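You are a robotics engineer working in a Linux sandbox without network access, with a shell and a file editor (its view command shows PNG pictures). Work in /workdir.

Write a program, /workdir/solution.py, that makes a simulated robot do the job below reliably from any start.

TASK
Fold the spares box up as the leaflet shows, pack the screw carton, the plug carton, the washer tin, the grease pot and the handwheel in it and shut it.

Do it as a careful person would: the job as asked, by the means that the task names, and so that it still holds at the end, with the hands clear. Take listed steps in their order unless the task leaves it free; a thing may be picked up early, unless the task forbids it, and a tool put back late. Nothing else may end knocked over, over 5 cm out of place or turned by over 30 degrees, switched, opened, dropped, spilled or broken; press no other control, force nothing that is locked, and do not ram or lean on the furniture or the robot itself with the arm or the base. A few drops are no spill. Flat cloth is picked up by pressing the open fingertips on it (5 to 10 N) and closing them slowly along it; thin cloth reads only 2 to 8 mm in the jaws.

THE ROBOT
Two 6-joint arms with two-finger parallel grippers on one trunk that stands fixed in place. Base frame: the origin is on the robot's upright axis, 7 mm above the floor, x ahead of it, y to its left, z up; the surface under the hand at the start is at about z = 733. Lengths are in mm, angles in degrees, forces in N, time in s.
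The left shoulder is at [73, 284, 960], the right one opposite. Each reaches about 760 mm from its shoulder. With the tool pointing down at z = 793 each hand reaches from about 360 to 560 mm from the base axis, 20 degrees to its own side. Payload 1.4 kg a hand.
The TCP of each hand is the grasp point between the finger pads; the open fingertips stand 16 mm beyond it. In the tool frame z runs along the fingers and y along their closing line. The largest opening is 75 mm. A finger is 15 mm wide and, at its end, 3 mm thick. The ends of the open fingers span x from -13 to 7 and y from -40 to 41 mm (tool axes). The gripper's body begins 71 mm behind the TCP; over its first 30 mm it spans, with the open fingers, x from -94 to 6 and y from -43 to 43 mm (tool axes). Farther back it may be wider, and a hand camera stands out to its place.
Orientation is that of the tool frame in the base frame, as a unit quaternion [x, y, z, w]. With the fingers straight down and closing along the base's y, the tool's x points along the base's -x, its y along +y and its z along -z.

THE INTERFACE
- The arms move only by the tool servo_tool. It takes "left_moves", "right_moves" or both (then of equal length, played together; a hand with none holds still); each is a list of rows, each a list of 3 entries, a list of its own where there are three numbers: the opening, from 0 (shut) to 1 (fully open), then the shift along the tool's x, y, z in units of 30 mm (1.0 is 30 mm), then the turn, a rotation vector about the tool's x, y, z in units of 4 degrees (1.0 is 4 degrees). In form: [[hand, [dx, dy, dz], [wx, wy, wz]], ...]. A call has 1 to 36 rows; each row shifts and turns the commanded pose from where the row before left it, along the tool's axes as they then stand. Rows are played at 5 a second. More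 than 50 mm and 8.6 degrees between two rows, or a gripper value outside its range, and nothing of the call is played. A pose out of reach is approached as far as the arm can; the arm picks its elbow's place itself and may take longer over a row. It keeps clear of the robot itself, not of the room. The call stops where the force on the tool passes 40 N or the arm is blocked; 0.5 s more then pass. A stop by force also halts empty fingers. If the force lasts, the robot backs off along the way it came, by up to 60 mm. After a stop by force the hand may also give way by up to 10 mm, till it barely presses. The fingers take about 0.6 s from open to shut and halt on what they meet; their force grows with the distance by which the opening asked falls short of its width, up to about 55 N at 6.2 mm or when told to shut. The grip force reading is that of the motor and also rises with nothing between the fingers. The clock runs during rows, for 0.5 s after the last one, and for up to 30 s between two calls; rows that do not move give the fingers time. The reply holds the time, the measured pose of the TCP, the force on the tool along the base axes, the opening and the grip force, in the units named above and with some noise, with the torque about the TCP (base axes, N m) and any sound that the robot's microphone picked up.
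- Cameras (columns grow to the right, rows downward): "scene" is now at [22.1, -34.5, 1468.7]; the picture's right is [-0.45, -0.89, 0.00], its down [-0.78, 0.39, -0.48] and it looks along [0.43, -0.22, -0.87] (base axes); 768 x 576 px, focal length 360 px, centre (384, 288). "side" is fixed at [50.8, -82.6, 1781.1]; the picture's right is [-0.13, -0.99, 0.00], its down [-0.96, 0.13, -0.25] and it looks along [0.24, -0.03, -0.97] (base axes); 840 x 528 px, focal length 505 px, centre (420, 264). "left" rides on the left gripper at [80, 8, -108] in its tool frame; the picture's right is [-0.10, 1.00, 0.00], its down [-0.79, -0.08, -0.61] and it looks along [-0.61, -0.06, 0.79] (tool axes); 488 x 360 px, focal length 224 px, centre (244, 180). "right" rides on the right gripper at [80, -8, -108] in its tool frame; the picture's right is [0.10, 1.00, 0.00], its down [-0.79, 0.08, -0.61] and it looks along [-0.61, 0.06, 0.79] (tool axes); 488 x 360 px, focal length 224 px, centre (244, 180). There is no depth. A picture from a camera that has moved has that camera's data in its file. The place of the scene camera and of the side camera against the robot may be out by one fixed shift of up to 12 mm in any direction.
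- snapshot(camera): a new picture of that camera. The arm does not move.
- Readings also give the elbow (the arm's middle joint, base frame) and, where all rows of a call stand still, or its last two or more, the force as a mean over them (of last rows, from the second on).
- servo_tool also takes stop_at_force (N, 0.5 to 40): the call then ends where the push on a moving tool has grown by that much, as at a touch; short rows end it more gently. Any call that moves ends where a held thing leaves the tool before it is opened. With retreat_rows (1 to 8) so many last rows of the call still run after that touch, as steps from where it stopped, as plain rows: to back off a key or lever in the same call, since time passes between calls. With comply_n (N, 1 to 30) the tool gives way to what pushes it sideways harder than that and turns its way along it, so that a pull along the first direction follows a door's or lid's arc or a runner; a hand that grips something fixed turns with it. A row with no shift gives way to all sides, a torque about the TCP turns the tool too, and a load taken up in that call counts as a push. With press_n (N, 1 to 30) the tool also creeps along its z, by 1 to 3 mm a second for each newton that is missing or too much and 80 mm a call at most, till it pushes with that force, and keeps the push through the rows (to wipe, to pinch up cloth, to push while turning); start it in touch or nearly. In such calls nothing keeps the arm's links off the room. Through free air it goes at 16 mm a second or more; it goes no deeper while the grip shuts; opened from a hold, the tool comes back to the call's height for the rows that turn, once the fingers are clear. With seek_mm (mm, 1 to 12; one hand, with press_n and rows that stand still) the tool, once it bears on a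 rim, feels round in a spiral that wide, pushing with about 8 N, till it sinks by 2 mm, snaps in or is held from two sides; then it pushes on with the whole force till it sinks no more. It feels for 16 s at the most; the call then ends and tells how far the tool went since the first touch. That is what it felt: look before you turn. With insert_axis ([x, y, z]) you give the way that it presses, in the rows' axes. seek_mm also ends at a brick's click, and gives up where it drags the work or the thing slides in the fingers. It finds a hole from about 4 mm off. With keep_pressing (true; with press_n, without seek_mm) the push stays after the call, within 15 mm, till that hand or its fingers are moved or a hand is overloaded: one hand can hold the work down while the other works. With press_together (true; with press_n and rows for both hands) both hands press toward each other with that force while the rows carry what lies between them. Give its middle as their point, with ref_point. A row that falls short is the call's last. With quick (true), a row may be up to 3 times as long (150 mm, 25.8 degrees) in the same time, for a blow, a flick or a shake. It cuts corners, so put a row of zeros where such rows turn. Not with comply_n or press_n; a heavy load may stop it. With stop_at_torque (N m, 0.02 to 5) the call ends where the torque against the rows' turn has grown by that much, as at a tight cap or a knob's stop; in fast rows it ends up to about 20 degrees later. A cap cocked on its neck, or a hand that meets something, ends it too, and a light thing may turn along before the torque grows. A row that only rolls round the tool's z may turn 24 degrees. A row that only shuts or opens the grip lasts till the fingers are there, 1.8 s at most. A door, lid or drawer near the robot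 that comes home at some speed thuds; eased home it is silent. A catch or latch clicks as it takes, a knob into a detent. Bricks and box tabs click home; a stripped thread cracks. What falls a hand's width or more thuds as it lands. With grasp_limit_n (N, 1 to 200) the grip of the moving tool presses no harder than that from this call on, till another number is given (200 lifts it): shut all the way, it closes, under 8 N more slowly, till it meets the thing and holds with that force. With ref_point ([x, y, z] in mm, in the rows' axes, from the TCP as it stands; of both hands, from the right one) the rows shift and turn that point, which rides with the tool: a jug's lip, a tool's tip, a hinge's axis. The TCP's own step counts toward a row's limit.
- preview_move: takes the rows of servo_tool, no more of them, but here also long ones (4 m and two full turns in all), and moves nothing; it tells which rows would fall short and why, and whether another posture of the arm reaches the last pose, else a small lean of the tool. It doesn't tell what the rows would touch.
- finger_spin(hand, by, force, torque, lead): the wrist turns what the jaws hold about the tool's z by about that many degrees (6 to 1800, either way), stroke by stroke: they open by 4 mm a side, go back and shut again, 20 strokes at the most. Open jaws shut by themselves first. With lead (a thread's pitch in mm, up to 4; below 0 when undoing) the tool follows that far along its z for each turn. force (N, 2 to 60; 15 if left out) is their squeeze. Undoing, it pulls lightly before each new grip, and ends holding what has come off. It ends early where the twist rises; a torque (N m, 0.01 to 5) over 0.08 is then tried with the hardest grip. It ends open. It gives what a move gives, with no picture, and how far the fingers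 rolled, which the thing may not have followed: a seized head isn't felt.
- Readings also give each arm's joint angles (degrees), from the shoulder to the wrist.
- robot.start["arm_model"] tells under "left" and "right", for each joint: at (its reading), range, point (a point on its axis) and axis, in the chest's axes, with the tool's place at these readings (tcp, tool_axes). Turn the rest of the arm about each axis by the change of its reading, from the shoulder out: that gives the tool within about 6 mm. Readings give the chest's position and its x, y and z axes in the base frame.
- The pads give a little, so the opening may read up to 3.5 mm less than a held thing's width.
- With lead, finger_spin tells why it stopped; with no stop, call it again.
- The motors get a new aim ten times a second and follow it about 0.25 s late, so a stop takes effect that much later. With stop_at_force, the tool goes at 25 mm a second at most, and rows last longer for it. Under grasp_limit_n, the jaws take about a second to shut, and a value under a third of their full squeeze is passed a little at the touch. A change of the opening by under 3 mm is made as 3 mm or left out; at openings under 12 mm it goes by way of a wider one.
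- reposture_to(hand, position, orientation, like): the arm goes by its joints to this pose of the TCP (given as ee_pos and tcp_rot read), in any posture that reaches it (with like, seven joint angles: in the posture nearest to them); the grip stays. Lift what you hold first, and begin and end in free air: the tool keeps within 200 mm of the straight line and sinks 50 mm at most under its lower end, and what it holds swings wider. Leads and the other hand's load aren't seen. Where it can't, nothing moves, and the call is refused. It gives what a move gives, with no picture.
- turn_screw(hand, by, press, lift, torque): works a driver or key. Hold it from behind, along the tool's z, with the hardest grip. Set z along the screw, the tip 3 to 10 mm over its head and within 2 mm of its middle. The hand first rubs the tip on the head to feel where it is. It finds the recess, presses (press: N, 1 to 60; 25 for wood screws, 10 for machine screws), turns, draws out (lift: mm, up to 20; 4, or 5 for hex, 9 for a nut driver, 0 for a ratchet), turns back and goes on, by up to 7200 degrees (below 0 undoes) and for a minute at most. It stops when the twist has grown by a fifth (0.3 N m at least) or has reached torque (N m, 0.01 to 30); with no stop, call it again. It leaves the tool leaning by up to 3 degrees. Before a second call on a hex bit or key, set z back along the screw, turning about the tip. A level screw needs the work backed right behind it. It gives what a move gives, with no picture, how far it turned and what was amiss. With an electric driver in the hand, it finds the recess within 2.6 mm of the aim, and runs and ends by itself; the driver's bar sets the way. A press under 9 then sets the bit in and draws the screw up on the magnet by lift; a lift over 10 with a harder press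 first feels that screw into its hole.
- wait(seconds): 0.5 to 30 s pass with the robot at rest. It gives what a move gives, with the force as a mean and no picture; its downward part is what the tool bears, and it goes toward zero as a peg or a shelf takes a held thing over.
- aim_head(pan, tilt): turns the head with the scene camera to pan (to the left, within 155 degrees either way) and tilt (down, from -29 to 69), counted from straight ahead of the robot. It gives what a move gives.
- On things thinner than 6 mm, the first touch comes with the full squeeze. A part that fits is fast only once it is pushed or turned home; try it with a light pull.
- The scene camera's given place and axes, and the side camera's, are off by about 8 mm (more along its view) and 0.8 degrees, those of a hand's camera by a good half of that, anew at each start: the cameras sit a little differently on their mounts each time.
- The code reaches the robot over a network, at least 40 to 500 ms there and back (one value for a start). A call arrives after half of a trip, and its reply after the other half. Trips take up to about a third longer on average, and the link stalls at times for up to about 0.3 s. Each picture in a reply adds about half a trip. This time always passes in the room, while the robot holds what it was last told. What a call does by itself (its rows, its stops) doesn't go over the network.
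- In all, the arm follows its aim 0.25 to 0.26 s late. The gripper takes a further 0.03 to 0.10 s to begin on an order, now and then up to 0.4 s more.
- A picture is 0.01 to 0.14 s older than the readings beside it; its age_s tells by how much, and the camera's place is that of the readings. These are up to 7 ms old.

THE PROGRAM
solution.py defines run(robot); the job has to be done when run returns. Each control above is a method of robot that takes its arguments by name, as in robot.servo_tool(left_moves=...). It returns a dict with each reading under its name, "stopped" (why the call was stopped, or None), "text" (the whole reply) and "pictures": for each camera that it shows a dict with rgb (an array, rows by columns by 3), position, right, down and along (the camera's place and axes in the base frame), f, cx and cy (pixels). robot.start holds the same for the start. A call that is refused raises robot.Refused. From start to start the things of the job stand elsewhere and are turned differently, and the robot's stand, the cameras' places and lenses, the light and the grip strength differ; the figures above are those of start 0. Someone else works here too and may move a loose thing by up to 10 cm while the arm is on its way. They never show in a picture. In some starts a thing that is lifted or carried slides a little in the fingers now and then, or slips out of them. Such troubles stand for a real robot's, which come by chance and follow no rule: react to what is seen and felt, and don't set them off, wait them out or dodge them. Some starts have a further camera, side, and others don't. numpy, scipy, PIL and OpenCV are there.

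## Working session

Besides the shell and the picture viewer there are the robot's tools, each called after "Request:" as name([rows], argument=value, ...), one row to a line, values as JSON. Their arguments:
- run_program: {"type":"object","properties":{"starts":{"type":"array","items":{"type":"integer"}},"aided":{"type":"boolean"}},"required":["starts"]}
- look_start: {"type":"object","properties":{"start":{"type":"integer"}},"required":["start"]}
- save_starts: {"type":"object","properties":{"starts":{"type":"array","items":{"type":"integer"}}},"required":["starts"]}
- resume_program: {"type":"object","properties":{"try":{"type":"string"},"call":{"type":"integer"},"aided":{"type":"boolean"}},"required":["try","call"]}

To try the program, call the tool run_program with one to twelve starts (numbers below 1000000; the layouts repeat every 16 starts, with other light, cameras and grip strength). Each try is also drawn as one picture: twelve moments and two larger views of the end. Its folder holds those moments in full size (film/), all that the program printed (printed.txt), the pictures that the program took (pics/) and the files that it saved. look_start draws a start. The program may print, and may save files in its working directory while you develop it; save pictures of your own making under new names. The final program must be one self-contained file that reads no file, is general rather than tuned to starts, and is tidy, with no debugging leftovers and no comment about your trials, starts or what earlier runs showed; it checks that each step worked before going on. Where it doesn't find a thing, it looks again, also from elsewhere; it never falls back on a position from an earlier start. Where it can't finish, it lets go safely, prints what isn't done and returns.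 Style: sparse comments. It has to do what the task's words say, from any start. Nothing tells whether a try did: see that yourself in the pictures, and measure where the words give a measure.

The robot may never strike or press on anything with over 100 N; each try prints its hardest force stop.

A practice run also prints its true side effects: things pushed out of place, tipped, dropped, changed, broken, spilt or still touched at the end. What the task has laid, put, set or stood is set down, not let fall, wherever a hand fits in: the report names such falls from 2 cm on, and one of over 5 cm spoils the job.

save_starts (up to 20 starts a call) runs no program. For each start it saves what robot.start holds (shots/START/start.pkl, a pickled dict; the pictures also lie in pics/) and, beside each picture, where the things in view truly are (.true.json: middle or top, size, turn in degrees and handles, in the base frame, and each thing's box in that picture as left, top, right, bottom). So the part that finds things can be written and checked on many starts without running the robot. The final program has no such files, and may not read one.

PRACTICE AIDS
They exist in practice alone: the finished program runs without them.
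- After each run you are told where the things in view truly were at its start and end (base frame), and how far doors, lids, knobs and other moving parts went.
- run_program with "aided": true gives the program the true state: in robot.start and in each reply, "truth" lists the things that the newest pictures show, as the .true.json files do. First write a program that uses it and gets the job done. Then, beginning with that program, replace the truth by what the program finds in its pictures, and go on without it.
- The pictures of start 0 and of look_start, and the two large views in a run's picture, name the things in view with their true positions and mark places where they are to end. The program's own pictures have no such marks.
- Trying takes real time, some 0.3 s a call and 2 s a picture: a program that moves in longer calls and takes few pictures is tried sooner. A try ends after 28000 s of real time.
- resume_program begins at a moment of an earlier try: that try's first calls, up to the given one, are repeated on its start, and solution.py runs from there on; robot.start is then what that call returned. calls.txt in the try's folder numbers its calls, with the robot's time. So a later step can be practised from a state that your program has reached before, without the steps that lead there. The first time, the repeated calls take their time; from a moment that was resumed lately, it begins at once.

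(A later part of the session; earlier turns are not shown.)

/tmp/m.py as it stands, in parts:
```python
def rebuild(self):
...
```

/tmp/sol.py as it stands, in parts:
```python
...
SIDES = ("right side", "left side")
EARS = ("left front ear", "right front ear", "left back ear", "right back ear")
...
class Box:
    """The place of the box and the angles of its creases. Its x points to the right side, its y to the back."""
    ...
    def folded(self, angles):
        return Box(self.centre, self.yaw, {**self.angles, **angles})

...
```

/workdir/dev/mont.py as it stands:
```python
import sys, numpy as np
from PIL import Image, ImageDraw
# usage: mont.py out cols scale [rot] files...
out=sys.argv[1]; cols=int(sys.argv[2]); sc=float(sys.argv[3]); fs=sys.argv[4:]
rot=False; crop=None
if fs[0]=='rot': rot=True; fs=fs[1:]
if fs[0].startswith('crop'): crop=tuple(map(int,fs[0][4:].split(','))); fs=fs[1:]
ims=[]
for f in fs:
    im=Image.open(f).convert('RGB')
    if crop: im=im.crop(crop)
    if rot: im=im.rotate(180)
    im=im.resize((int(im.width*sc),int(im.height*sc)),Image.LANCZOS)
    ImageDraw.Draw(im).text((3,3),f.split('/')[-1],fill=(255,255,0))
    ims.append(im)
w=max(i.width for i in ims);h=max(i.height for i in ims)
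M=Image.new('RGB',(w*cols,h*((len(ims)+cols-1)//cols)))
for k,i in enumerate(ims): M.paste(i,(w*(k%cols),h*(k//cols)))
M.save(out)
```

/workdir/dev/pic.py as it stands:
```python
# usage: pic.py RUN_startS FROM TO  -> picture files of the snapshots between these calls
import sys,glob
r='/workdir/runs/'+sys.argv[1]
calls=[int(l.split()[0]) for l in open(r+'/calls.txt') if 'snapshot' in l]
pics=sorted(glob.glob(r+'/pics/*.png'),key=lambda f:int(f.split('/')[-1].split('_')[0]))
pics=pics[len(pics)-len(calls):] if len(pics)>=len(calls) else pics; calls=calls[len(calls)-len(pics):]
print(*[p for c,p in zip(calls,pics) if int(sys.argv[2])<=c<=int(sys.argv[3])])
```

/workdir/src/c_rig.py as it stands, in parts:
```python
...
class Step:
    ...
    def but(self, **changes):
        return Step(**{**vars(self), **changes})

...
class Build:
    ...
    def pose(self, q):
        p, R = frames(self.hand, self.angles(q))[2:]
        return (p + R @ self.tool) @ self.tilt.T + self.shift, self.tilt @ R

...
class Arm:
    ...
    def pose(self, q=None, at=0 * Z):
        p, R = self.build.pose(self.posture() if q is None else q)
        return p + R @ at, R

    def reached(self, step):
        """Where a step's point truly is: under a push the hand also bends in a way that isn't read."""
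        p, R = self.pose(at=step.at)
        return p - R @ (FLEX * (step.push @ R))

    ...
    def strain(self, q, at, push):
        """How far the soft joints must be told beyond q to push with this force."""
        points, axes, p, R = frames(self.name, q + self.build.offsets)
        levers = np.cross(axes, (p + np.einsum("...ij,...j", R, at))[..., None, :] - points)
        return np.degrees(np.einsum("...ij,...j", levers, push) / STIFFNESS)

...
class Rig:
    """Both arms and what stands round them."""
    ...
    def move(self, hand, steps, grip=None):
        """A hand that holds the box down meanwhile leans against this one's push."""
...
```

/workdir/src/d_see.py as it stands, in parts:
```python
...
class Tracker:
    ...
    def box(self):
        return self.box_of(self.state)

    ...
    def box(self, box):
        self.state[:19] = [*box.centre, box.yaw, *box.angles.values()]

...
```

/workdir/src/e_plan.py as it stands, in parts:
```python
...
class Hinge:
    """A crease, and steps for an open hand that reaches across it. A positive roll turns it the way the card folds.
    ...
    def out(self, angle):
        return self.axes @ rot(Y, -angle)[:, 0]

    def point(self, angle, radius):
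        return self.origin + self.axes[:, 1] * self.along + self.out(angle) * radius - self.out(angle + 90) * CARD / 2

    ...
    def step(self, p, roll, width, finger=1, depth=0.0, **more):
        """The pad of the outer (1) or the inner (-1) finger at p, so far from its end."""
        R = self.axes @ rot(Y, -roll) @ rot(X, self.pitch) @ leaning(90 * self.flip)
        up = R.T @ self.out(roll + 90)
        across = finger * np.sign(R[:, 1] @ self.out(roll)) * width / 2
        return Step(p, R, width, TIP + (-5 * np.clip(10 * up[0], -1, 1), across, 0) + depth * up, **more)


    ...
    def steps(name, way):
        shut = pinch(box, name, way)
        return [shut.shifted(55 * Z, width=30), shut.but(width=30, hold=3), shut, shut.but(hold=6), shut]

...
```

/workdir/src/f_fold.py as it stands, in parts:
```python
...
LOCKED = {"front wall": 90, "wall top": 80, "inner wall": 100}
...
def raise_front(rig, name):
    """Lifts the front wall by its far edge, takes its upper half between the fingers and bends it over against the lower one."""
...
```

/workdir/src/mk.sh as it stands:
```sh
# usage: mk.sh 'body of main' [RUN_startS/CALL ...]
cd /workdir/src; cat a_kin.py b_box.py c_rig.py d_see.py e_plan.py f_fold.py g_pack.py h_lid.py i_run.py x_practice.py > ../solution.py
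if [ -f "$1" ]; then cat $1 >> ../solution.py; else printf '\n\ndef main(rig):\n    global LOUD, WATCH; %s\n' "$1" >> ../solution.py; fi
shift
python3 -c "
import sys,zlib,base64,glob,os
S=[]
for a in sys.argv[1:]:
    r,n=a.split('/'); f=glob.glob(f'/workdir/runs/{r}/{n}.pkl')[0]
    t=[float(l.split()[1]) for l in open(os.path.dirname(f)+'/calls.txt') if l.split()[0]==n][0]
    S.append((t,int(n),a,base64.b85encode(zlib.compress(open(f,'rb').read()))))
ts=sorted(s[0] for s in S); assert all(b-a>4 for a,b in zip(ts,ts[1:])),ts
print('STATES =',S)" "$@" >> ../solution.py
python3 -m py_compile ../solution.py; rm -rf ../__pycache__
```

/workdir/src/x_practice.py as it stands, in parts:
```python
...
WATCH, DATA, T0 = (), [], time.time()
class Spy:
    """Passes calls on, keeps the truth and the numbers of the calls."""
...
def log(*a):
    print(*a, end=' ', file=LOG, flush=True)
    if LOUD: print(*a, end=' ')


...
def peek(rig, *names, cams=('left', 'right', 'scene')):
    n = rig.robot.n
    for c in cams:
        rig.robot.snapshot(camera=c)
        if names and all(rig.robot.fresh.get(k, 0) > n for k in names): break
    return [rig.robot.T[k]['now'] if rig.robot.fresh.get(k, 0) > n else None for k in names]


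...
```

View /workdir/v/a.png

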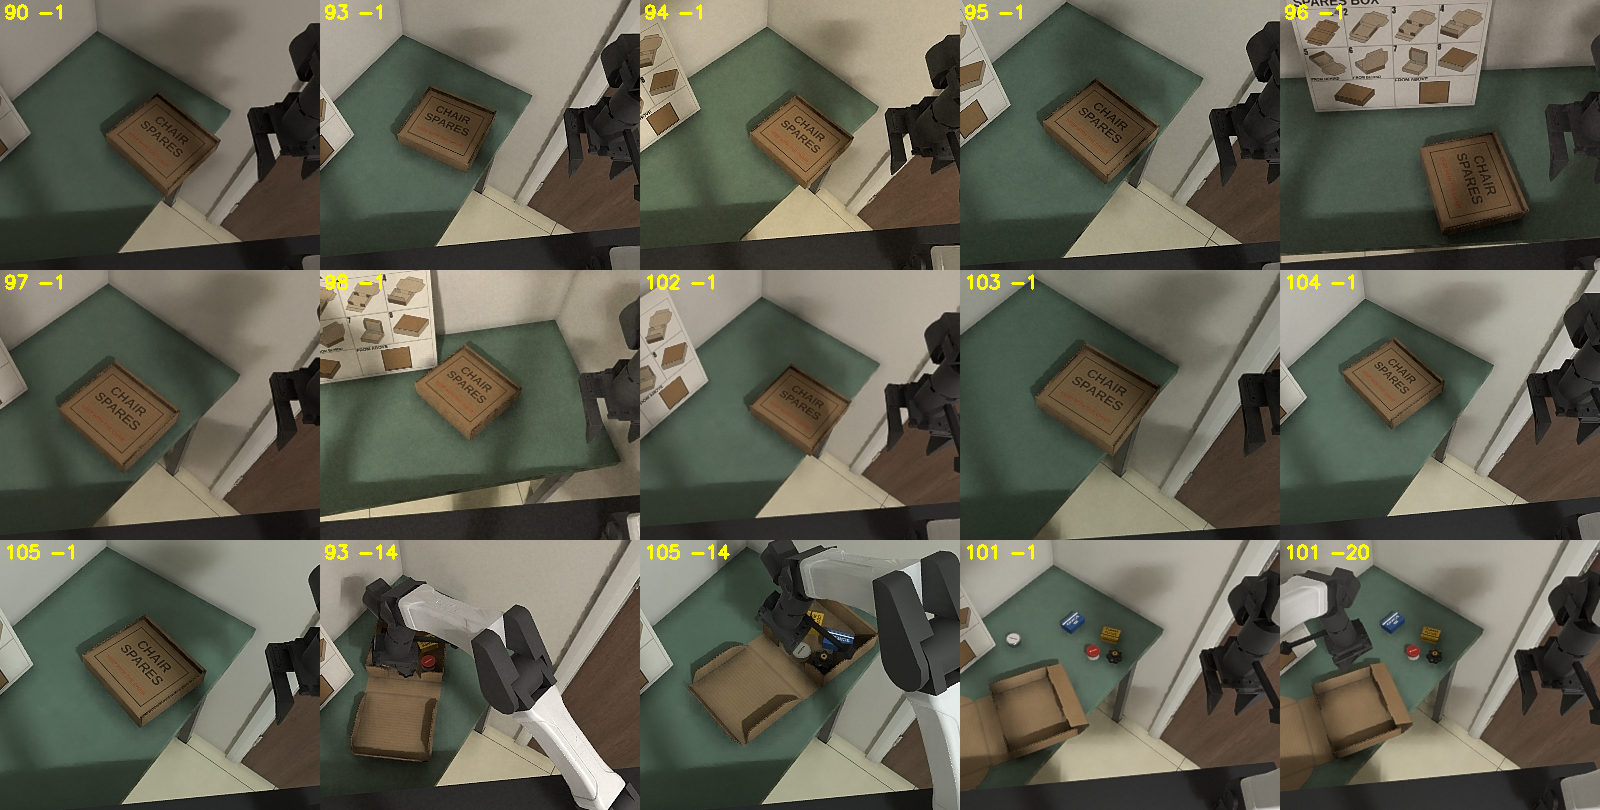

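```bash
cd /workdir/dev; sed -n 559,609p ../runs/163_start101/calls.txt | awk '{printf "%s:%s:%s ", $1,$2,substr($4,1,3)}'; python3 mont.py /workdir/v/a.png 3 1.0 $(python3 pic.py 163_start101 530 534) $(python3 pic.py 163_start101 559 559) $(python3 pic.py 163_start101 611 615) $(python3 pic.py 163_start101 1074 1074); cat rebuild.py; cat shuttest.sh; cat ../src/x_practice.py
```

```text
559:1323.8:sna 560:1327.1:ser 561:1328.9:ser 562:1330.6:ser 563:1332.1:ser 564:1333.7:ser 565:1335.2:ser 566:1337.0:ser 567:1338.1:ser 568:1339.5:ser 569:1341.4:ser 570:1342.6:ser 571:1343.8:ser 572:1344.9:ser 573:1346.4:ser 574:1347.7:ser 575:1349.1:ser 576:1350.7:ser 577:1352.0:ser 578:1353.9:ser 579:1355.1:ser 580:1356.2:ser 581:1357.7:ser 582:1360.0:ser 583:1362.5:ser 584:1364.9:ser 585:1367.3:ser 586:1369.6:ser 587:1371.8:ser 588:1374.3:ser 589:1376.8:ser 590:1379.3:ser 591:1381.6:ser 592:1383.8:ser 593:1386.5:ser 594:1388.8:ser 595:1391.2:ser 596:1393.6:ser 597:1395.8:ser 598:1398.3:ser 599:1400.7:ser 600:1403.2:ser 601:1405.5:ser 602:1407.6:ser 603:1409.9:ser 604:1413.8:ser 605:1418.2:ser 606:1422.2:ser 607:1423.6:wai 608:1424.1:sna 609:1431.6:ser 

def rebuild(self):
    rig=self.rig; T=rig.robot.T
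    for h,a in rig.arms.items():
        p,R=frames(h,a.q)[2:]; a.read(rig.robot.reposture_to(hand=h, position=list(p), orientation=list(Rot.from_matrix(R).as_quat())))
    view=self.view('scene'); t=T['spares box']
    A={**ANGLES,**{k:v['now'] for k,v in T.items() if k in PANELS and 'now' in v}}
    rig.box=Box([*t['centre'][:2],t['centre'][2]-1.5],t['yaw']).folded(A)
    rig.bench, rig.walls = find_room(view, self.tracker.lens(view), rig.box.centre[2])
    print(t['centre'],t['yaw'],{short(k):v['now'] for k,v in T.items() if 'now' in v},self.believe(*self.fitted([view],rig.box,12,2)))
    self.look_round()
    for hand in HANDS: self.calibrate(hand)
    self.look_round(); save(rig,'rebuilt')
Eyes.survey=rebuild
cat /workdir/dev/rebuild.py - > /tmp/m.py <<E
ANGLES={**dict.fromkeys([*SIDES,*EARS,*WINGS],90),**LOCKED,'back wall':22,'lid':20,'lid flap':67}
stranding=lambda *a:0
_ap=approach
def approach(rig,*a):
    _ap(rig,*a); rig.box=rig.box.moved(rig.box.at($1),rig.box.yaw)
def main(rig):
    global LOUD,WATCH
    LOUD=True; WATCH=('back wall','lid','left lid wing','lid flap')
    shut_lid(rig,'')
    log(peek(rig,*WATCH))
E
cd /workdir/src; sh mk.sh /tmp/m.py

np.set_printoptions(precision=1, suppress=True, linewidth=200)
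import pickle, os, time, traceback, resource
WATCH, DATA, T0 = (), [], time.time()


class Spy:
    """Passes calls on, keeps the truth and the numbers of the calls."""
    def __init__(s, robot): s.robot, s.start, s.Refused, s.n, s.T, s.fresh, s.last = robot, robot.start, robot.Refused, 0, {}, {}, None
    def __getattr__(s, name):
        def call(**k):
            s.n += 1; s.last = r = getattr(s.robot, name)(**k)
            if name == 'snapshot':
                for t in r.get('truth', []): k = t['name'].replace('spares box ', ''); s.T[k] = t; s.fresh[k] = s.n
                if 'leaflet' in s.T:
                    c = np.array(s.T['leaflet']['centre']); d = np.linalg.norm(c - s.__dict__.setdefault('leaf', c))
                    if d > 2: log(f'[{s.n} LEAFLET {d:.0f}]'); s.leaf = c
            if r.get('stopped'): log(f'[{s.n} STOP {r["stopped"][:70]}]')
            for line in r['text'].split('\n'):
                if 'heard' in line.lower(): log(f'[{s.n}{line[6:60]}]')
            return r
        return call


LOG = open('log.txt', 'w') if os.path.basename(os.getcwd()) not in ('src', 'dev') else open('/tmp/log.txt', 'w')
LOUD = False


def log(*a):
    print(*a, end=' ', file=LOG, flush=True)
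    if LOUD: print(*a, end=' ')


def bearing(v): return np.degrees(np.arctan2(v[1], v[0]))


def short(k): return ''.join(w[0] for w in k.split())


def save(rig, tag):
    eyes = rig.eyes
    S = dict(arms=rig.arms, box=rig.box, bench=rig.bench, walls=rig.walls), {k: (s.foot, s.yaw) for k, s in rig.spares.items()}, dict(tracker=eyes.tracker, casts=eyes.casts, mounts=eyes.mounts)
    def flat(o):
        if isinstance(o, dict): return {k: flat(v) for k, v in o.items()}
        if isinstance(o, (Arm, Box, Tracker, Build)): return {'__c': type(o).__name__, **flat(vars(o))}
        return o
    pickle.dump([flat(x) for x in S], open(f'{rig.robot.n}.pkl', 'wb')); log(f'<{tag}@{rig.robot.n}>')


def log_start(rig, name): log(f'\n{time.time() - T0:.0f}s'); print(rig.robot.n, resource.getrusage(0).ru_maxrss // 1024, round(time.process_time()), file=open('mem.txt', 'a')); save(rig, short(name))


def log_end(rig, *names):
    T, b = rig.robot.T, rig.box; t = T.get('spares box')
    if t: log('=>', (b.centre - t['centre'])[:2].round(), round(b.yaw - t['yaw']), ' '.join(f"{short(k)}{T[k]['now']:.0f}/{a:.0f}" for k, a in b.angles.items() if k in T and (k in names or abs(T[k]['now'] - a) > 3.5 and rig.robot.fresh[k] > rig.robot.n - 12)))


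def log_gauge(eyes, names, views, scanned):
    rig = eyes.rig; T = rig.robot.T
    log('g', ','.join(f"{T[k]['now'] if k in T else np.nan:.0f}/{scanned.angles[k]:.0f}/{rig.box.angles[k]:.0f}" for k in names))
    pickle.dump((names, {k: t['now'] for k, t in T.items() if 'now' in t}, (rig.box.centre, rig.box.yaw, rig.box.angles), [(v.camera, v.picture, v.cast, vars(eyes.tracker.lens(v)), v.arms) for v in views]), open(f'g{rig.robot.n}.pkl', 'wb'))


def log_spot(eyes, name, view):
    rig = eyes.rig; T = rig.robot.T
    if name in T and 'spares box' in T and rig.robot.fresh[name] > rig.robot.n - 2:
        d = rig.spares[name].foot - eyes.tracker.lens(view).place; e = rig.spares[name].foot - T[name]['centre'] - (rig.box.centre - T['spares box']['centre'])
        with open('spots.txt', 'a') as f: print(rig.robot.n, short(name), view.camera, *(e @ rot(Z, bearing(d)))[:2].round(), round(np.linalg.norm(d)), round(np.degrees(np.arcsin(-unit(d)[2]))), *T[name]['centre'][:2], file=f)


def log_grasp(rig, arm, down):
    if WATCH: log('grasp', round(np.degrees(np.arccos(-down.R[2, 2]))), down.p, ((arm.reached(down) - down.p) @ rot(Z, bearing(down.R[:, 2]))).round(), arm.opening); rig.robot.snapshot(camera=arm.name)


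def log_place(value, goal, promise): log(f'place {value:.0f}->{promise:.0f}', goal and f'{goal.centre[0]:.0f},{goal.centre[1]:.0f},{goal.yaw:.0f}')


def log_plan(rig, work, hold, value):
    log(f'plan{value:.0f}', work.hand[0], work.way if isinstance(work.way, tuple) and len(work.way) == 3 else '', '%.0f,%.0f' % tuple(((hold.steps[1].p - rig.box.centre) @ rig.box.axes)[:2]) if hold else '')


def peek(rig, *names, cams=('left', 'right', 'scene')):
    n = rig.robot.n
    for c in cams:
        rig.robot.snapshot(camera=c)
        if names and all(rig.robot.fresh.get(k, 0) > n for k in names): break
    return [rig.robot.T[k]['now'] if rig.robot.fresh.get(k, 0) > n else None for k in names]


def log_step(rig, hand, step, off):
    if WATCH: log('\n', peek(rig, *WATCH, cams=(hand, 'scene', OTHER[hand])), 'off', (off @ rig.box.axes).round(), 'P', (step.push @ rig.box.axes).round(), rig.robot.T['spares box']['centre'][:2])


def begin(robot, state=None):
    if 't' not in robot.start: robot.start = robot.wait(seconds=0.5)
    rig = Rig(Spy(robot)); eyes = rig.eyes
    if state:
        def un(o):
            if not isinstance(o, dict): return o
            d = {k: un(v) for k, v in o.items()}
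            if '__c' not in d: return d
            c = globals()[d.pop('__c')]
            if c is Box: return Box(d['centre'], d['yaw'], d['angles'])
            x = c.__new__(c); vars(x).update(d); return x
        import base64, zlib
        a, s, e = map(un, pickle.loads(zlib.decompress(base64.b85decode(state)))); vars(rig).update(a); vars(eyes).update(e)
        rig.robot.n = FIRST_CALL
        for k, sp in spares().items():
            if k in s: sp.foot, sp.yaw = s[k]; sp.packed = rig.box.holds(sp.foot); rig.spares[k] = sp
        if not s:
            for (k, sp), sl in zip(spares().items(), CARTON_SLOTS + ROUND_SLOTS): sp.foot, sp.yaw, sp.packed = rig.box.at(*sl, CARD), rig.box.yaw, True; rig.spares[k] = sp
        if robot.start['t'] > 1:
            for h, a in rig.arms.items():
                q = a.q; a.read(robot.start)
                if np.abs(a.q - q).max() > 1:
                    print('RESYNC', h, a.q - q); a.rebase(a.q); p, R = frames(h, a.q)[2:]
                    a.read(rig.robot.reposture_to(hand=h, position=list(p), orientation=list(Rot.from_matrix(R).as_quat())))
    return rig


def job(rig, a=0, b=None):
    # 0 sides, 1-4 ears, 5 raise, 6 lock, 7 check ears, 8 pack, 9 flap, 10-11 wings, 12 crease lid, 13 back wall, 14 shut
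    for k, (_, f, *args) in list(enumerate(JOB[1:]))[a:b]:
        log(f'#{k}'); f(rig, *args)
    log('\nEND'); save(rig, 'end')


def run(robot):
    global FIRST_CALL, WHICH
    if 't' not in robot.start: robot.start = robot.wait(seconds=0.5)
    _, FIRST_CALL, WHICH, STATE = min(STATES, key=lambda s: abs(s[0] + 1 - robot.start['t']), default=(0, 0, '', None))
    rig = begin(robot, STATE)
    try:
        if not STATE: rig.eyes.survey()
        main(rig)
    except Exception as e:
        save(rig, 'err'); text = 'ERR', repr(e), [f'{f.name}:{f.lineno}' for f in traceback.extract_tb(e.__traceback__)][2:]
        log(*text); print(*text)
```

View /workdir/v/a.png

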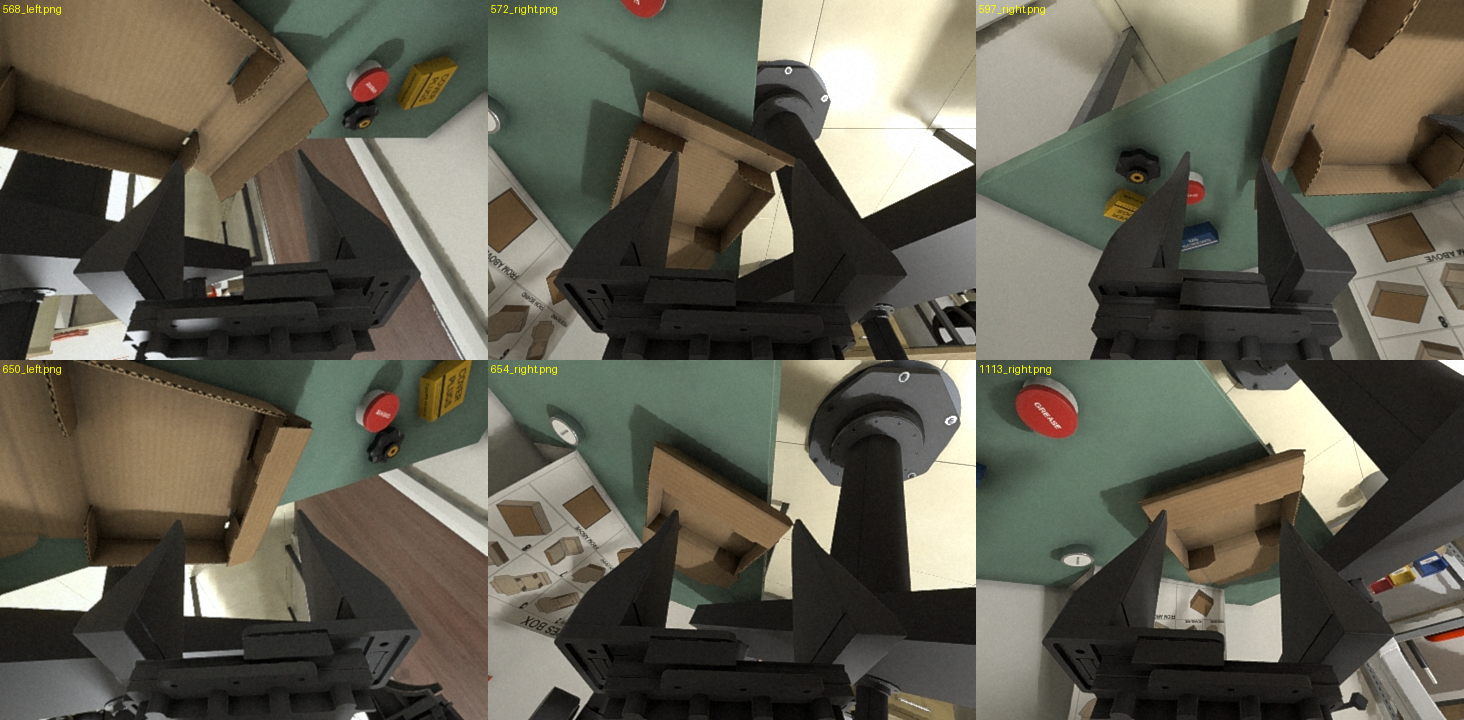

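```bash
cd /workdir/src; cat a_kin.py > ../solution.py; cat >> ../solution.py <<'E'

def run(robot):
    s = robot.start
    print(s["text"][:700])
    T = {}
    for c in ("scene", "left", "right"):
        for t in robot.snapshot(camera=c)["truth"]:
            T[t["name"].replace("spares box ", "")] = (t.get("now"), [round(x) for x in t["centre"]])
    print(T)
E
```

```text
(no output)
```

Request:
resume_program(try="163_start101", call=600, aided=true)

```text
start 101: the program crashed; ended at 1404 s after 1 calls; force stops 0; side effects: spares is still touched; spares front is still touched; spares inner is still touched; picture: runs/164_start101/film.png
truly, at the start (base frame, mm): spares box middle [350.0, 201.0, 740.0], turned 80.0 degrees; screw carton middle [690.0, -38.0, 749.0], turned 133.0 degrees; spares box inside top [348.0, 201.0, 741.0], turned 80.0 degrees; plug carton middle [627.0, -151.0, 749.0], turned -113.0 degrees; washer tin middle [636.0, 151.0, 748.0], turned 66.0 degrees; grease pot middle [564.0, -89.0, 750.0], turned 107.0 degrees; handwheel middle [475.0, -52.0, 750.0], turned 88.0 degrees; spares box back wall middle [236.0, 221.0, 740.0], turned to -0.0 degrees (shut 90.0, open 0.0); spares box front wall middle [464.0, 181.0, 740.0], turned to -0.0 degrees (shut 90.0, open 0.0); spares box right side middle [372.0, 325.0, 740.0], turned to 0.0 degrees (shut 90.0, open 0.0); spares box left side middle [328.0, 77.0, 740.0], turned to 0.0 degrees (shut 90.0, open 0.0); spares box wall top middle [492.0, 176.0, 740.0], turned to -0.0 degrees (shut 90.0, open 0.0); spares box right back ear middle [258.0, 345.0, 740.0], turned to 0.0 degrees (shut 90.0, open 0.0); spares box left back ear middle [214.0, 97.0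, 740.0], turned to 0.0 degrees (shut 90.0, open 0.0); leaflet middle [520.0, 396.0, 886.0], turned -45.0 degrees; spares box right front ear middle [488.0, 304.0, 740.0], turned to -0.0 degrees (shut 90.0, open 0.0)
truly, at the end (base frame, mm): spares box middle [375.0, 82.0, 740.0], turned 18.0 degrees; screw carton middle [690.0, -38.0, 749.0], turned 133.0 degrees; spares box inside top [374.0, 84.0, 741.0], turned 18.0 degrees; plug carton middle [627.0, -151.0, 749.0], turned -113.0 degrees; washer tin middle [636.0, 151.0, 748.0], turned 66.0 degrees; grease pot middle [564.0, -89.0, 750.0], turned 107.0 degrees; handwheel middle [548.0, -153.0, 750.0], turned 95.0 degrees; spares box wall top middle [402.0, -2.0, 791.0], turned to 58.9 degrees (shut 90.0, open 0.0); spares box inner wall middle [401.0, 1.0, 768.0], turned to 120.3 degrees (shut 90.0, open 0.0); spares box front wall middle [403.0, -5.0, 764.0], turned to 90.5 degrees (shut 90.0, open 0.0); spares box right back ear middle [419.0, 188.0, 765.0], turned to 90.8 degrees (shut 90.0, open 0.0); spares box back wall middle [339.0, 193.0, 740.0], turned to 0.0 degrees (shut 90.0, open 0.0); spares box right front ear middle [471.0, 20.0, 765.0], turned to 90.0 degrees (shut 90.0, open 0.0); spares box left front ear middle [333.0, -24.0, 764.0], turned to 90.0 degrees (shut 90.0, open 0.0); spares box right side middle [472.0, 113.0, 764.0], turned to 89.2 degrees (shut 90.0, open 0.0); spares box left back ear middle [278.0, 143.0, 764.0], turned to 91.0 degrees (shut 90.0, open 0.0)
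truly, parts that move: spares box back wall turns from 90 (shut) to 0 (open) degrees: -0 at the start, -0.7 to 0.7 on the way, 0 at the end; spares box front wall turns from 90 (shut) to 0 (open) degrees: -0 at the start, -0.3 to 90.7 on the way, 90.5 at the end; spares box right side turns from 90 (shut) to 0 (open) degrees: 0 at the start, 0 to 148.3 on the way, 89.2 at the end; spares box left side turns from 90 (shut) to 0 (open) degrees: 0 at the start, 0 to 160.1 on the way, 90 at the end; spares box wall top turns from 90 (shut) to 0 (open) degrees: -0 at the start, -0.1 to 59.9 on the way, 58.9 at the end; spares box right back ear turns from 90 (shut) to 0 (open) degrees: 0 at the start, -33.3 to 159.5 on the way, 90.8 at the end; spares box left back ear turns from 90 (shut) to 0 (open) degrees: 0 at the start, -75.3 to 157.9 on the way, 91 at the end; spares box right front ear turns from 90 (shut) to 0 (open) degrees: -0 at the start, -33.3 to 140.4 on the way, 90 at the end
t: 1403.2
left_ee_pos: [366.3, 135.6, 763.3]
left_tcp_rot: [-0.66, 0.683, -0.312, 0.01]
left_ft_force: [-1.5, 0.8, 19.9]
left_mean force: [-1.84, 0.62, 20.58]
left_ft_torque: [0.08, 0.0, 0.02]
left_opening: 0.0
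left_grasp_force: 18.9
left_joint angles: [13.0, 30.2, 0.0, 150.9, -33.3, 72.1, 106.3]
left_elbow: [209.1, 266.0, 1188.1]
right_ee_pos: [399.3, 25.7, 786.9]
right_tcp_rot: [-0.155, 0.967, -0.128, 0.153]
right_ft_force: [0.5, -1.0, 8.8]
right_mean force: [-0.48, -0.99, 8.65]
right_ft_torque: [0.12, 0.21, -0.05]
right_opening: 12.9
right_grasp_force: 12.7
right_joint angles: [49.2, 59.1, 0.0, 60.9, 55.7, 112.7, 30.0]
right_elbow: [220.9, -113.1, 1096.2]
left joints allow a turn about th
Traceback (most recent call last):
  File "solution.py", line 172, in run
    T[t["name"].replace("spares box ", "")] = (t.get("now"), [round(x) for x in t["centre"]])
                                                                                ~^^^^^^^^^^
KeyError: 'centre'
```

```bash
cat > /workdir/dev/lk.py <<'E'

def run(robot):
    global LOUD
    LOUD=True
    rig=Rig(Spy(robot)); arm=rig.arms['right']; box=rig.box=Box([375,82,738.5],18).folded(LOCKED)
    def nominal(way,roll,height,inset=7):
        h=Hinge(box,'front wall',way); return h.step(h.point(90,height)-inset*h.out(0),roll,0,push=-5*Z,hold=6)
    p0,R0=arm.pose()
    way=min(product((0,),(1,-1),range(-20,21,10)),key=lambda w:Rot.from_matrix(R0.T@nominal(w,20,14).R).magnitude())
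    n0=nominal(way,20,14); dp=arm.pose(at=n0.at)[0]-n0.p; dR=n0.R.T@R0; hinge=Hinge(box,'front wall',way)
    print(way,dp@box.axes,Rot.from_matrix(dR).as_rotvec(degrees=True))
    arm.width=0; arm.push=-5*Z; arm.told=arm.q+arm.strain(arm.q,n0.at,arm.push)
    def go(steps,grip=None,tag=''):
        rig.move('right',[s.but(p=s.p+dp,R=s.R@dR) for s in steps],grip)
        F=rig.robot.last['right_ft_force']; s=steps[-1]
        log('\n',tag,grip,peek(rig,'front wall','wall top','inner wall',cams=('right',)),'w',arm.opening,'off',((arm.reached(s)-s.p-dp)@box.axes).round(),'F',F[2])
    S=partial(nominal,way)
    try: test(rig,go,S,hinge)
    except Failed as e: print(e)
E
cat > /workdir/dev/lk.sh <<'E'
cat /workdir/dev/lk.py - > /tmp/m.py; cd /workdir/src; sh mk.sh /tmp/m.py
E
sh /workdir/dev/lk.sh <<'E'
def test(rig,go,S,hinge):
    go([S(20,24).but(width=40,push=0*Z,hold=3),S(0,30).but(width=30,push=0*Z,hold=2)],None,'free')
    go([S(0,30).but(push=0*Z)],55,'pinch')
    for g in (55,25,14,8):
        go([S(0,30).but(push=-24*Z)],g,'down')
    go([S(0,30).but(width=30,push=0*Z,hold=3),S(-10,38).but(width=30,push=0*Z,hold=2)],None,'free')
    go([S(-10,38).but(push=0*Z)],55,'pinch')
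    for r in (10,25,40):
        go([S(r,38)],55,f'roll{r}')
E
```

```text
(no output)
```

Request:
resume_program(try="163_start101", call=600, aided=true)

```text
start 101: the program ran to its end; ended at 1445 s after 22 calls; force stops 0; side effects: spares is still touched; spares front is still touched; spares roll is still touched; spares inner is still touched; picture: runs/165_start101/film.png
truly, at the start (base frame, mm): spares box middle [350.0, 201.0, 740.0], turned 80.0 degrees; screw carton middle [690.0, -38.0, 749.0], turned 133.0 degrees; spares box inside top [348.0, 201.0, 741.0], turned 80.0 degrees; plug carton middle [627.0, -151.0, 749.0], turned -113.0 degrees; washer tin middle [636.0, 151.0, 748.0], turned 66.0 degrees; grease pot middle [564.0, -89.0, 750.0], turned 107.0 degrees; handwheel middle [475.0, -52.0, 750.0], turned 88.0 degrees; spares box back wall middle [236.0, 221.0, 740.0], turned to -0.0 degrees (shut 90.0, open 0.0); spares box front wall middle [464.0, 181.0, 740.0], turned to -0.0 degrees (shut 90.0, open 0.0); spares box right side middle [372.0, 325.0, 740.0], turned to 0.0 degrees (shut 90.0, open 0.0); spares box left side middle [328.0, 77.0, 740.0], turned to 0.0 degrees (shut 90.0, open 0.0); spares box wall top middle [492.0, 176.0, 740.0], turned to -0.0 degrees (shut 90.0, open 0.0); spares box right back ear middle [258.0, 345.0, 740.0], turned to 0.0 degrees (shut 90.0, open 0.0); spares box left back ear middle [214.0, 97.0, 740.0], turned to 0.0 degrees (shut 90.0, open 0.0); leaflet middle [520.0, 396.0, 886.0], turned -45.0 degrees; spares box right front ear middle [488.0, 304.0, 740.0], turned to -0.0 degrees (shut 90.0, open 0.0)
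truly, at the end (base frame, mm): spares box middle [375.0, 82.0, 744.0], turned 18.0 degrees; screw carton middle [690.0, -38.0, 749.0], turned 133.0 degrees; spares box inside top [375.0, 84.0, 746.0], turned 18.0 degrees; plug carton middle [627.0, -151.0, 749.0], turned -113.0 degrees; washer tin middle [636.0, 151.0, 748.0], turned 66.0 degrees; grease pot middle [564.0, -89.0, 750.0], turned 107.0 degrees; handwheel middle [548.0, -153.0, 750.0], turned 95.0 degrees; spares box wall top middle [401.0, 1.0, 799.0], turned to 62.8 degrees (shut 90.0, open 0.0); spares box inner wall middle [401.0, 3.0, 776.0], turned to 116.8 degrees (shut 90.0, open 0.0); spares box front wall middle [403.0, -4.0, 773.0], turned to 90.6 degrees (shut 90.0, open 0.0); spares box right back ear middle [419.0, 190.0, 765.0], turned to 90.7 degrees (shut 90.0, open 0.0); spares box back wall middle [340.0, 193.0, 740.0], turned to 2.8 degrees (shut 90.0, open 0.0); spares box right side middle [472.0, 114.0, 769.0], turned to 89.5 degrees (shut 90.0, open 0.0); spares box left back ear middle [278.0, 144.0, 764.0], turned to 91.0 degrees (shut 90.0, open 0.0); spares box left side middle [279.0, 53.0, 769.0], turned to 90.9 degrees (shut 90.0, open 0.0); spares box lid middle [306.0, 299.0, 740.0], turned to -0.0 degrees (shut 90.0, open 0.0)
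truly, parts that move: spares box back wall turns from 90 (shut) to 0 (open) degrees: -0 at the start, -0 to 3.3 on the way, 2.8 at the end; spares box front wall turns from 90 (shut) to 0 (open) degrees: -0 at the start, -0 to 90.6 on the way, 90.6 at the end; spares box right side turns from 90 (shut) to 0 (open) degrees: 0 at the start, 0 to 89.5 on the way, 89.5 at the end; spares box left side turns from 90 (shut) to 0 (open) degrees: 0 at the start, 0 to 90.9 on the way, 90.9 at the end; spares box wall top turns from 90 (shut) to 0 (open) degrees: -0 at the start, -0 to 63 on the way, 62.8 at the end; spares box right back ear turns from 90 (shut) to 0 (open) degrees: 0 at the start, 0 to 90.8 on the way, 90.7 at the end; spares box left back ear turns from 90 (shut) to 0 (open) degrees: 0 at the start, 0 to 91 on the way, 91 at the end; spares box right front ear turns from 90 (shut) to 0 (open) degrees: -0 at the start, -0 to -0 on the way, -0 at the end
(0, 1, 10) [-1.4 16.7  5.8] [-1.6 -3.4  1.9]

 free None [85.7, 42.2, 100.5] w 30.0 off [  0.   4. -15.] F 1.1 
 pinch 55 [90.6, 54.5, 123.7] w 8.4 off [ -0.  -0. -15.] F 0.4 
 down 55 [90.6, 56.2, 122.6] w 8.0 off [ -2.  -2. -20.] F 20.0 
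 down 25 [90.6, 58.3, 120.9] w 8.4 off [ -2.  -2. -20.] F 20.3 
 down 14 [90.5, 59.5, 119.8] w 8.7 off [ -2.  -2. -20.] F 19.6 
 down 8 [90.5, 60.1, 119.3] w 9.1 off [ -4.  -2. -31.] F 15.7 
 free None [84.6, 40.9, 97.6] w 30.0 off [ -8.   4. -22.] F -0.4 
 pinch 55 [90.5, 47.0, 125.0] w 11.0 off [ -8.  -2. -23.] F 1.0 
 roll10 55 [90.6, 59.4, 120.0] w 9.9 off [ -9.  -1. -25.] F 0.8 
 roll25 55 [90.5, 62.3, 117.4] w 14.1 off [-10.   0. -20.] F 4.2 
 roll40 55 [90.6, 62.9, 116.8] w 18.2 off [ -3.  -5. -20.] F 6.8
```

```bash
cd /workdir/dev; sed -n 504,530p ../runs/163_start101/calls.txt | awk '{printf "%s:%s:%s ", $1,$2,substr($4,1,3)}'; cat ../src/b_box.py; python3 - <<'E'
import cv2,numpy as np
r='/workdir/runs/163_start101/pics/'
import subprocess
f=subprocess.run('python3 pic.py 163_start101 504 530',shell=True,capture_output=True,text=True).stdout.split(); print(f)
a=cv2.resize(cv2.imread(f[0])[200:440,220:545],(488,360),interpolation=cv2.INTER_CUBIC); b=cv2.imread(f[1]); c=cv2.resize(cv2.imread(f[3])[30:210,130:374],(488,360),interpolation=cv2.INTER_CUBIC)
cv2.imwrite('/workdir/v/a.png',np.hstack([a,b,c]))
E
```

```text
504:1172.6:sna 505:1174.2:wai 506:1174.7:sna 507:1183.1:ser 508:1184.7:ser 509:1186.3:ser 510:1187.9:ser 511:1189.5:ser 512:1191.1:ser 513:1192.6:ser 514:1194.2:ser 515:1195.8:ser 516:1197.3:ser 517:1198.9:ser 518:1200.8:ser 519:1202.2:ser 520:1204.0:ser 521:1212.2:ser 522:1216.2:ser 523:1220.0:ser 524:1224.4:ser 525:1228.5:ser 526:1230.0:wai 527:1230.4:sna 528:1236.9:ser 529:1238.3:wai 530:1238.8:sna 
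# ---------------------------------------------------------------- the box

CARD, FLUTE = 3.0, 7.7


def blank_panels():
    """For each panel: its parent, a point of its crease, the way out from the parent and its outline when flat."""
    def band(*right_half):
        half = np.reshape(right_half, (-1, 2))
        return np.vstack([half, half[::-1] * (-1, 1)])

    panels = {
        "base": (None, (0, 0), 0, band(101.5, -91.5, 101.5, 91.5)),
        "front wall": ("base", (0, -91.5), -90, band(101.5, -91.5, 101.5, -140.8)),
        "wall top": ("front wall", (0, -140.8), -90, band(97, -140.8, 97, -147.4)),
        "inner wall": ("wall top", (0, -147.4), -90, band(97, -147.4, 97, -192, 72, -192, 72, -195, 38, -195, 38, -192)),
        "back wall": ("base", (0, 91.5), 90, band(101.5, 91.5, 101.5, 140.5)),
        "lid": ("back wall", (0, 140.5), 90, band(96.5, 140.5, 96.5, 314.5)),
        "lid flap": ("lid", (0, 314.5), 90, band(92, 314.5, 80, 356.5)),
    }
    for name, s in (("left", -1), ("right", 1)):
        def mirrored(points, t=1):
            return [(s * x, t * y) for x, y in points]

        panels[name + " side"] = ("base", (101.5 * s, 0), 90 - 90 * s, mirrored([(101.5, -88), (150.5, -88), (150.5, 88), (101.5, 88)]))
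        panels[name + " lid wing"] = ("lid", (96.5 * s, 228), 90 - 90 * s, mirrored(
            [(96.5, 146), (111, 155), (123, 167), (132, 180.5), (138, 194), (138, 295.5), (96.5, 309.5)]))
        for end, t in (("front", -1), ("back", 1)):
            panels[f"{name} {end} ear"] = (name + " side", (126.5 * s, 88 * t), 90 * t, mirrored(
                [(104, 88), (148.6, 88), (148.6, 127), (139, 146), (104, 146)], t))
    return {name: (parent, np.array([*at, CARD / 2]), way, np.c_[outline, np.full(len(outline), CARD / 2)])
            for name, (parent, at, way, outline) in panels.items()}


PANELS = blank_panels()
SIDES = ("right side", "left side")
EARS = ("left front ear", "right front ear", "left back ear", "right back ear")
WINGS = ("right lid wing", "left lid wing")


def borne_by(names):
    """These panels and all that hang on them."""
    names = set(names)
    for name, (parent, *_) in PANELS.items():
        if parent in names:
            names.add(name)
    return names


class Box:
    """The place of the box and the angles of its creases. Its x points to the right side, its y to the back."""

    def __init__(self, centre, yaw, angles=None):
        self.centre, self.yaw, self.axes = np.array(centre, float), yaw, rot(Z, yaw)
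        self.angles, self.poses = dict(angles or dict.fromkeys(PANELS, 0.0)), {"base": (self.centre, self.axes)}

    def moved(self, centre, yaw):
        return Box(centre, yaw, self.angles)

    def folded(self, angles):
        return Box(self.centre, self.yaw, {**self.angles, **angles})

    def at(self, x, y, z):
        return self.centre + self.axes @ (x, y, z)

    def distance(self, other):
        return np.linalg.norm(np.r_[(other.centre - self.centre)[:2], 2.5 * (other.yaw - self.yaw)])

    def holds(self, p):
        return np.abs((p - self.centre) @ self.axes[:, :2]).max() < 86

    def carried(self, p, other):
        """Where points get to if they go with this box to the place of the other."""
        return other.centre + (p - self.centre) @ self.axes @ other.axes.T

    def pose(self, name):
        """Shift and turn that take a panel from the flat drawing to where it is."""
        if name not in self.poses:
            parent, pivot, way, _ = PANELS[name]
            o, M = self.pose(parent)
            turn = rot(heading(way - 90), self.angles[name])
            self.poses[name] = o + M @ (pivot - turn @ pivot), M @ turn
        return self.poses[name]

    def crease(self, name):
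        """A crease's middle and axes: x out of the parent panel, y along the crease, z to the inside of the box."""
        parent, pivot, way, _ = PANELS[name]
        o, M = self.pose(parent)
        return o + M @ pivot, M @ rot(Z, way)

    def outline(self, name):
        o, M = self.pose(name)
        return o + PANELS[name][3] @ M.T

    def blocks(self, without=()):
        return [block(*self.pose(name), flat.min(0) - Z * CARD / 2, flat.max(0) + Z * CARD / 2)
                for name, (_, _, _, flat) in PANELS.items() if name not in without]

    def hides(self, eye, points):
        hidden = np.zeros(len(points), bool)
        for middle, axes, half in self.blocks():
            a, b = (eye - middle) @ axes, (points - middle) @ axes
            crossing = a + (b - a) * a[2] / (a[2] - b[:, 2:] + 1e-9)
            hidden |= (a[2] * b[:, 2] < 0) & (np.abs(b[:, 2]) > 0.5) & (np.abs(crossing) < half).all(1)
        return hidden
['/workdir/runs/163_start101/pics/542_scene.png', '/workdir/runs/163_start101/pics/544_right.png', '/workdir/runs/163_start101/pics/565_scene.png', '/workdir/runs/163_start101/pics/568_left.png']
```

View /workdir/v/a.png

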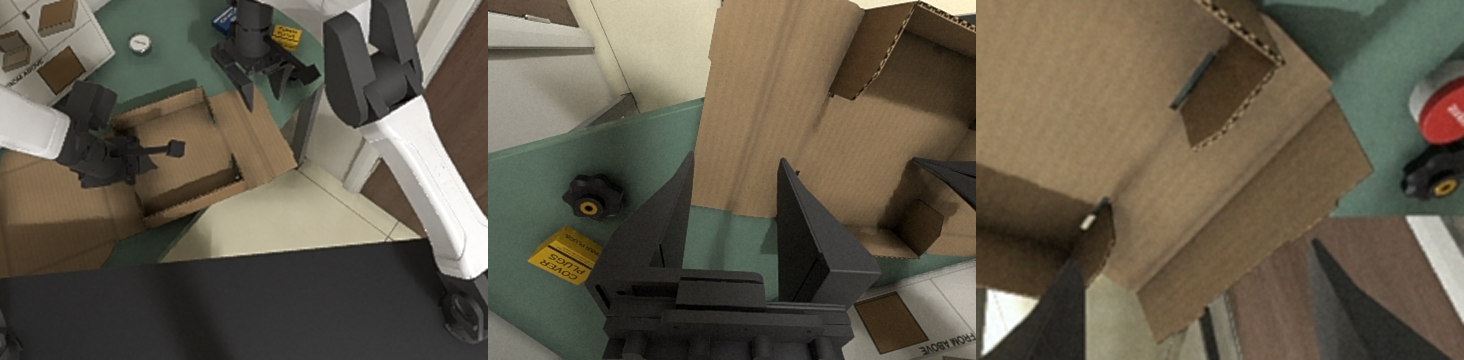

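```bash
cat > /workdir/dev/rs.sh <<'EE'
cat /workdir/dev/rebuild.py - > /tmp/m.py <<E
ANGLES={**dict.fromkeys([*SIDES,*EARS],89)}
_p=pinch
def pinch(box,name,way,angle=None,radius=22): return _p(box,name,way,angle,radius+($1)*(name=='wall top'))
_m=Rig.move
def move(rig,hand,steps,grip=None):
    if grip!=15 or len(steps)<12: return _m(rig,hand,steps,grip)
    for k,s in enumerate(steps):
        _m(rig,hand,[s],$2)
        if k in (1,2,3,4,6,7,9,12):
            a=rig.arms[hand]; log('\n',k,peek(rig,'front wall','wall top','inner wall',cams=(hand,'scene')),'w',a.opening,'off',((a.reached(s)-s.p)@s.R).round())
Rig.move=move
def main(rig):
    global LOUD,WATCH
    LOUD=True
    raise_front(rig,'wall top')
E
cd /workdir/src; sh mk.sh /tmp/m.py
EE
sh /workdir/dev/rs.sh 0 15
```

```text
(no output)
```

Request:
resume_program(try="163_start101", call=495, aided=true)

```text
start 101: the program ran to its end; ended at 1390 s after 111 calls; force stops 0; side effects: none; picture: runs/166_start101/film.png
truly, at the start (base frame, mm): spares box middle [350.0, 201.0, 740.0], turned 80.0 degrees; screw carton middle [690.0, -38.0, 749.0], turned 133.0 degrees; spares box inside top [348.0, 201.0, 741.0], turned 80.0 degrees; plug carton middle [627.0, -151.0, 749.0], turned -113.0 degrees; washer tin middle [636.0, 151.0, 748.0], turned 66.0 degrees; grease pot middle [564.0, -89.0, 750.0], turned 107.0 degrees; handwheel middle [475.0, -52.0, 750.0], turned 88.0 degrees; spares box back wall middle [236.0, 221.0, 740.0], turned to -0.0 degrees (shut 90.0, open 0.0); spares box front wall middle [464.0, 181.0, 740.0], turned to -0.0 degrees (shut 90.0, open 0.0); spares box right side middle [372.0, 325.0, 740.0], turned to 0.0 degrees (shut 90.0, open 0.0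); spares box left side middle [328.0, 77.0, 740.0], turned to 0.0 degrees (shut 90.0, open 0.0); spares box wall top middle [492.0, 176.0, 740.0], turned to -0.0 degrees (shut 90.0, open 0.0); spares box right back ear middle [258.0, 345.0, 740.0], turned to 0.0 degrees (shut 90.0, open 0.0); spares box left back ear middle [214.0, 97.0, 740.0], turned to 0.0 degrees (shut 90.0, open 0.0); leaflet middle [520.0, 396.0, 886.0], turned -45.0 degrees; spares box right front ear middle [488.0, 304.0, 740.0], turned to -0.0 degrees (shut 90.0, open 0.0)
truly, at the end (base frame, mm): spares box middle [373.0, 79.0, 740.0], turned 18.0 degrees; screw carton middle [690.0, -38.0, 749.0], turned 133.0 degrees; spares box inside top [372.0, 81.0, 741.0], turned 18.0 degrees; plug carton middle [627.0, -151.0, 749.0], turned -113.0 degrees; washer tin middle [636.0, 151.0, 748.0], turned 66.0 degrees; grease pot middle [564.0, -89.0, 750.0], turned 107.0 degrees; handwheel middle [548.0, -153.0, 750.0], turned 95.0 degrees; spares box left back ear middle [276.0, 140.0, 763.0], turned to 91.0 degrees (shut 90.0, open 0.0); spares box back wall middle [337.0, 190.0, 740.0], turned to -0.0 degrees (shut 90.0, open 0.0); spares box right back ear middle [417.0, 186.0, 765.0], turned to 90.8 degrees (shut 90.0, open 0.0); spares box left side middle [277.0, 49.0, 764.0], turned to 91.9 degrees (shut 90.0, open 0.0); spares box right side middle [470.0, 111.0, 764.0], turned to 88.4 degrees (shut 90.0, open 0.0); spares box left front ear middle [332.0, -27.0, 763.0], turned to 89.4 degrees (shut 90.0, open 0.0); spares box lid middle [303.0, 296.0, 740.0], turned to -0.0 degrees (shut 90.0, open 0.0); spares box right front ear middle [469.0, 18.0, 765.0], turned to 89.9 degrees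 (shut 90.0, open 0.0); spares box front wall middle [408.0, -30.0, 749.0], turned to 21.9 degrees (shut 90.0, open 0.0)
truly, parts that move: spares box back wall turns from 90 (shut) to 0 (open) degrees: -0 at the start, -0.7 to 0.7 on the way, -0 at the end; spares box front wall turns from 90 (shut) to 0 (open) degrees: -0 at the start, -0.3 to 78.7 on the way, 21.9 at the end; spares box right side turns from 90 (shut) to 0 (open) degrees: 0 at the start, 0 to 148.3 on the way, 88.4 at the end; spares box left side turns from 90 (shut) to 0 (open) degrees: 0 at the start, 0 to 160.1 on the way, 91.9 at the end; spares box wall top turns from 90 (shut) to 0 (open) degrees: -0 at the start, -0.1 to 101.3 on the way, 56.9 at the end; spares box right back ear turns from 90 (shut) to 0 (open) degrees: 0 at the start, -33.3 to 159.5 on the way, 90.8 at the end; spares box left back ear turns from 90 (shut) to 0 (open) degrees: 0 at the start, -75.3 to 157.9 on the way, 91 at the end; spares box right front ear turns from 90 (shut) to 0 (open) degrees: -0 at the start, -33.3 to 140.4 on the way, 89.9 at the end
[371.0, 80.0, 740.0] 18.0 {'l': 0.2, 'llw': 0.0, 'lf': -0.0, 'lbe': 91.0, 'bw': -0.3, 'rlw': 0.5, 'rbe': 90.8, 'ls': 91.9} 116
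plan-25 r (20, 1, 20) -0,50 peak84,-2N 
 1 [78.7, 0.1, -1.1] w 2.7 off [-3.  5. -1.] 
 2 [54.7, 21.1, 9.7] w 2.7 off [-2. -6.  2.] 
 3 [42.4, 38.7, 9.9] w 2.7 off [-2. -3.  3.] 
 4 [28.7, 58.3, 9.9] w 2.7 off [-2. -1.  3.] 
 6 [-0.0, 100.3, 8.5] w 2.7 off [-2.  3.  1.] 
 7 [-0.0, 101.3, 7.9] w 2.7 off [-3.  3. -1.] 
 9 [53.5, 55.6, 0.6] w 2.7 off [-4.  1. -1.] 
 12 [22.0, 56.9, 0.6] w 35.3 off [ 2. -1.  3.]
```

```bash
sh /workdir/dev/rs.sh -9 15
```

```text
(no output)
```

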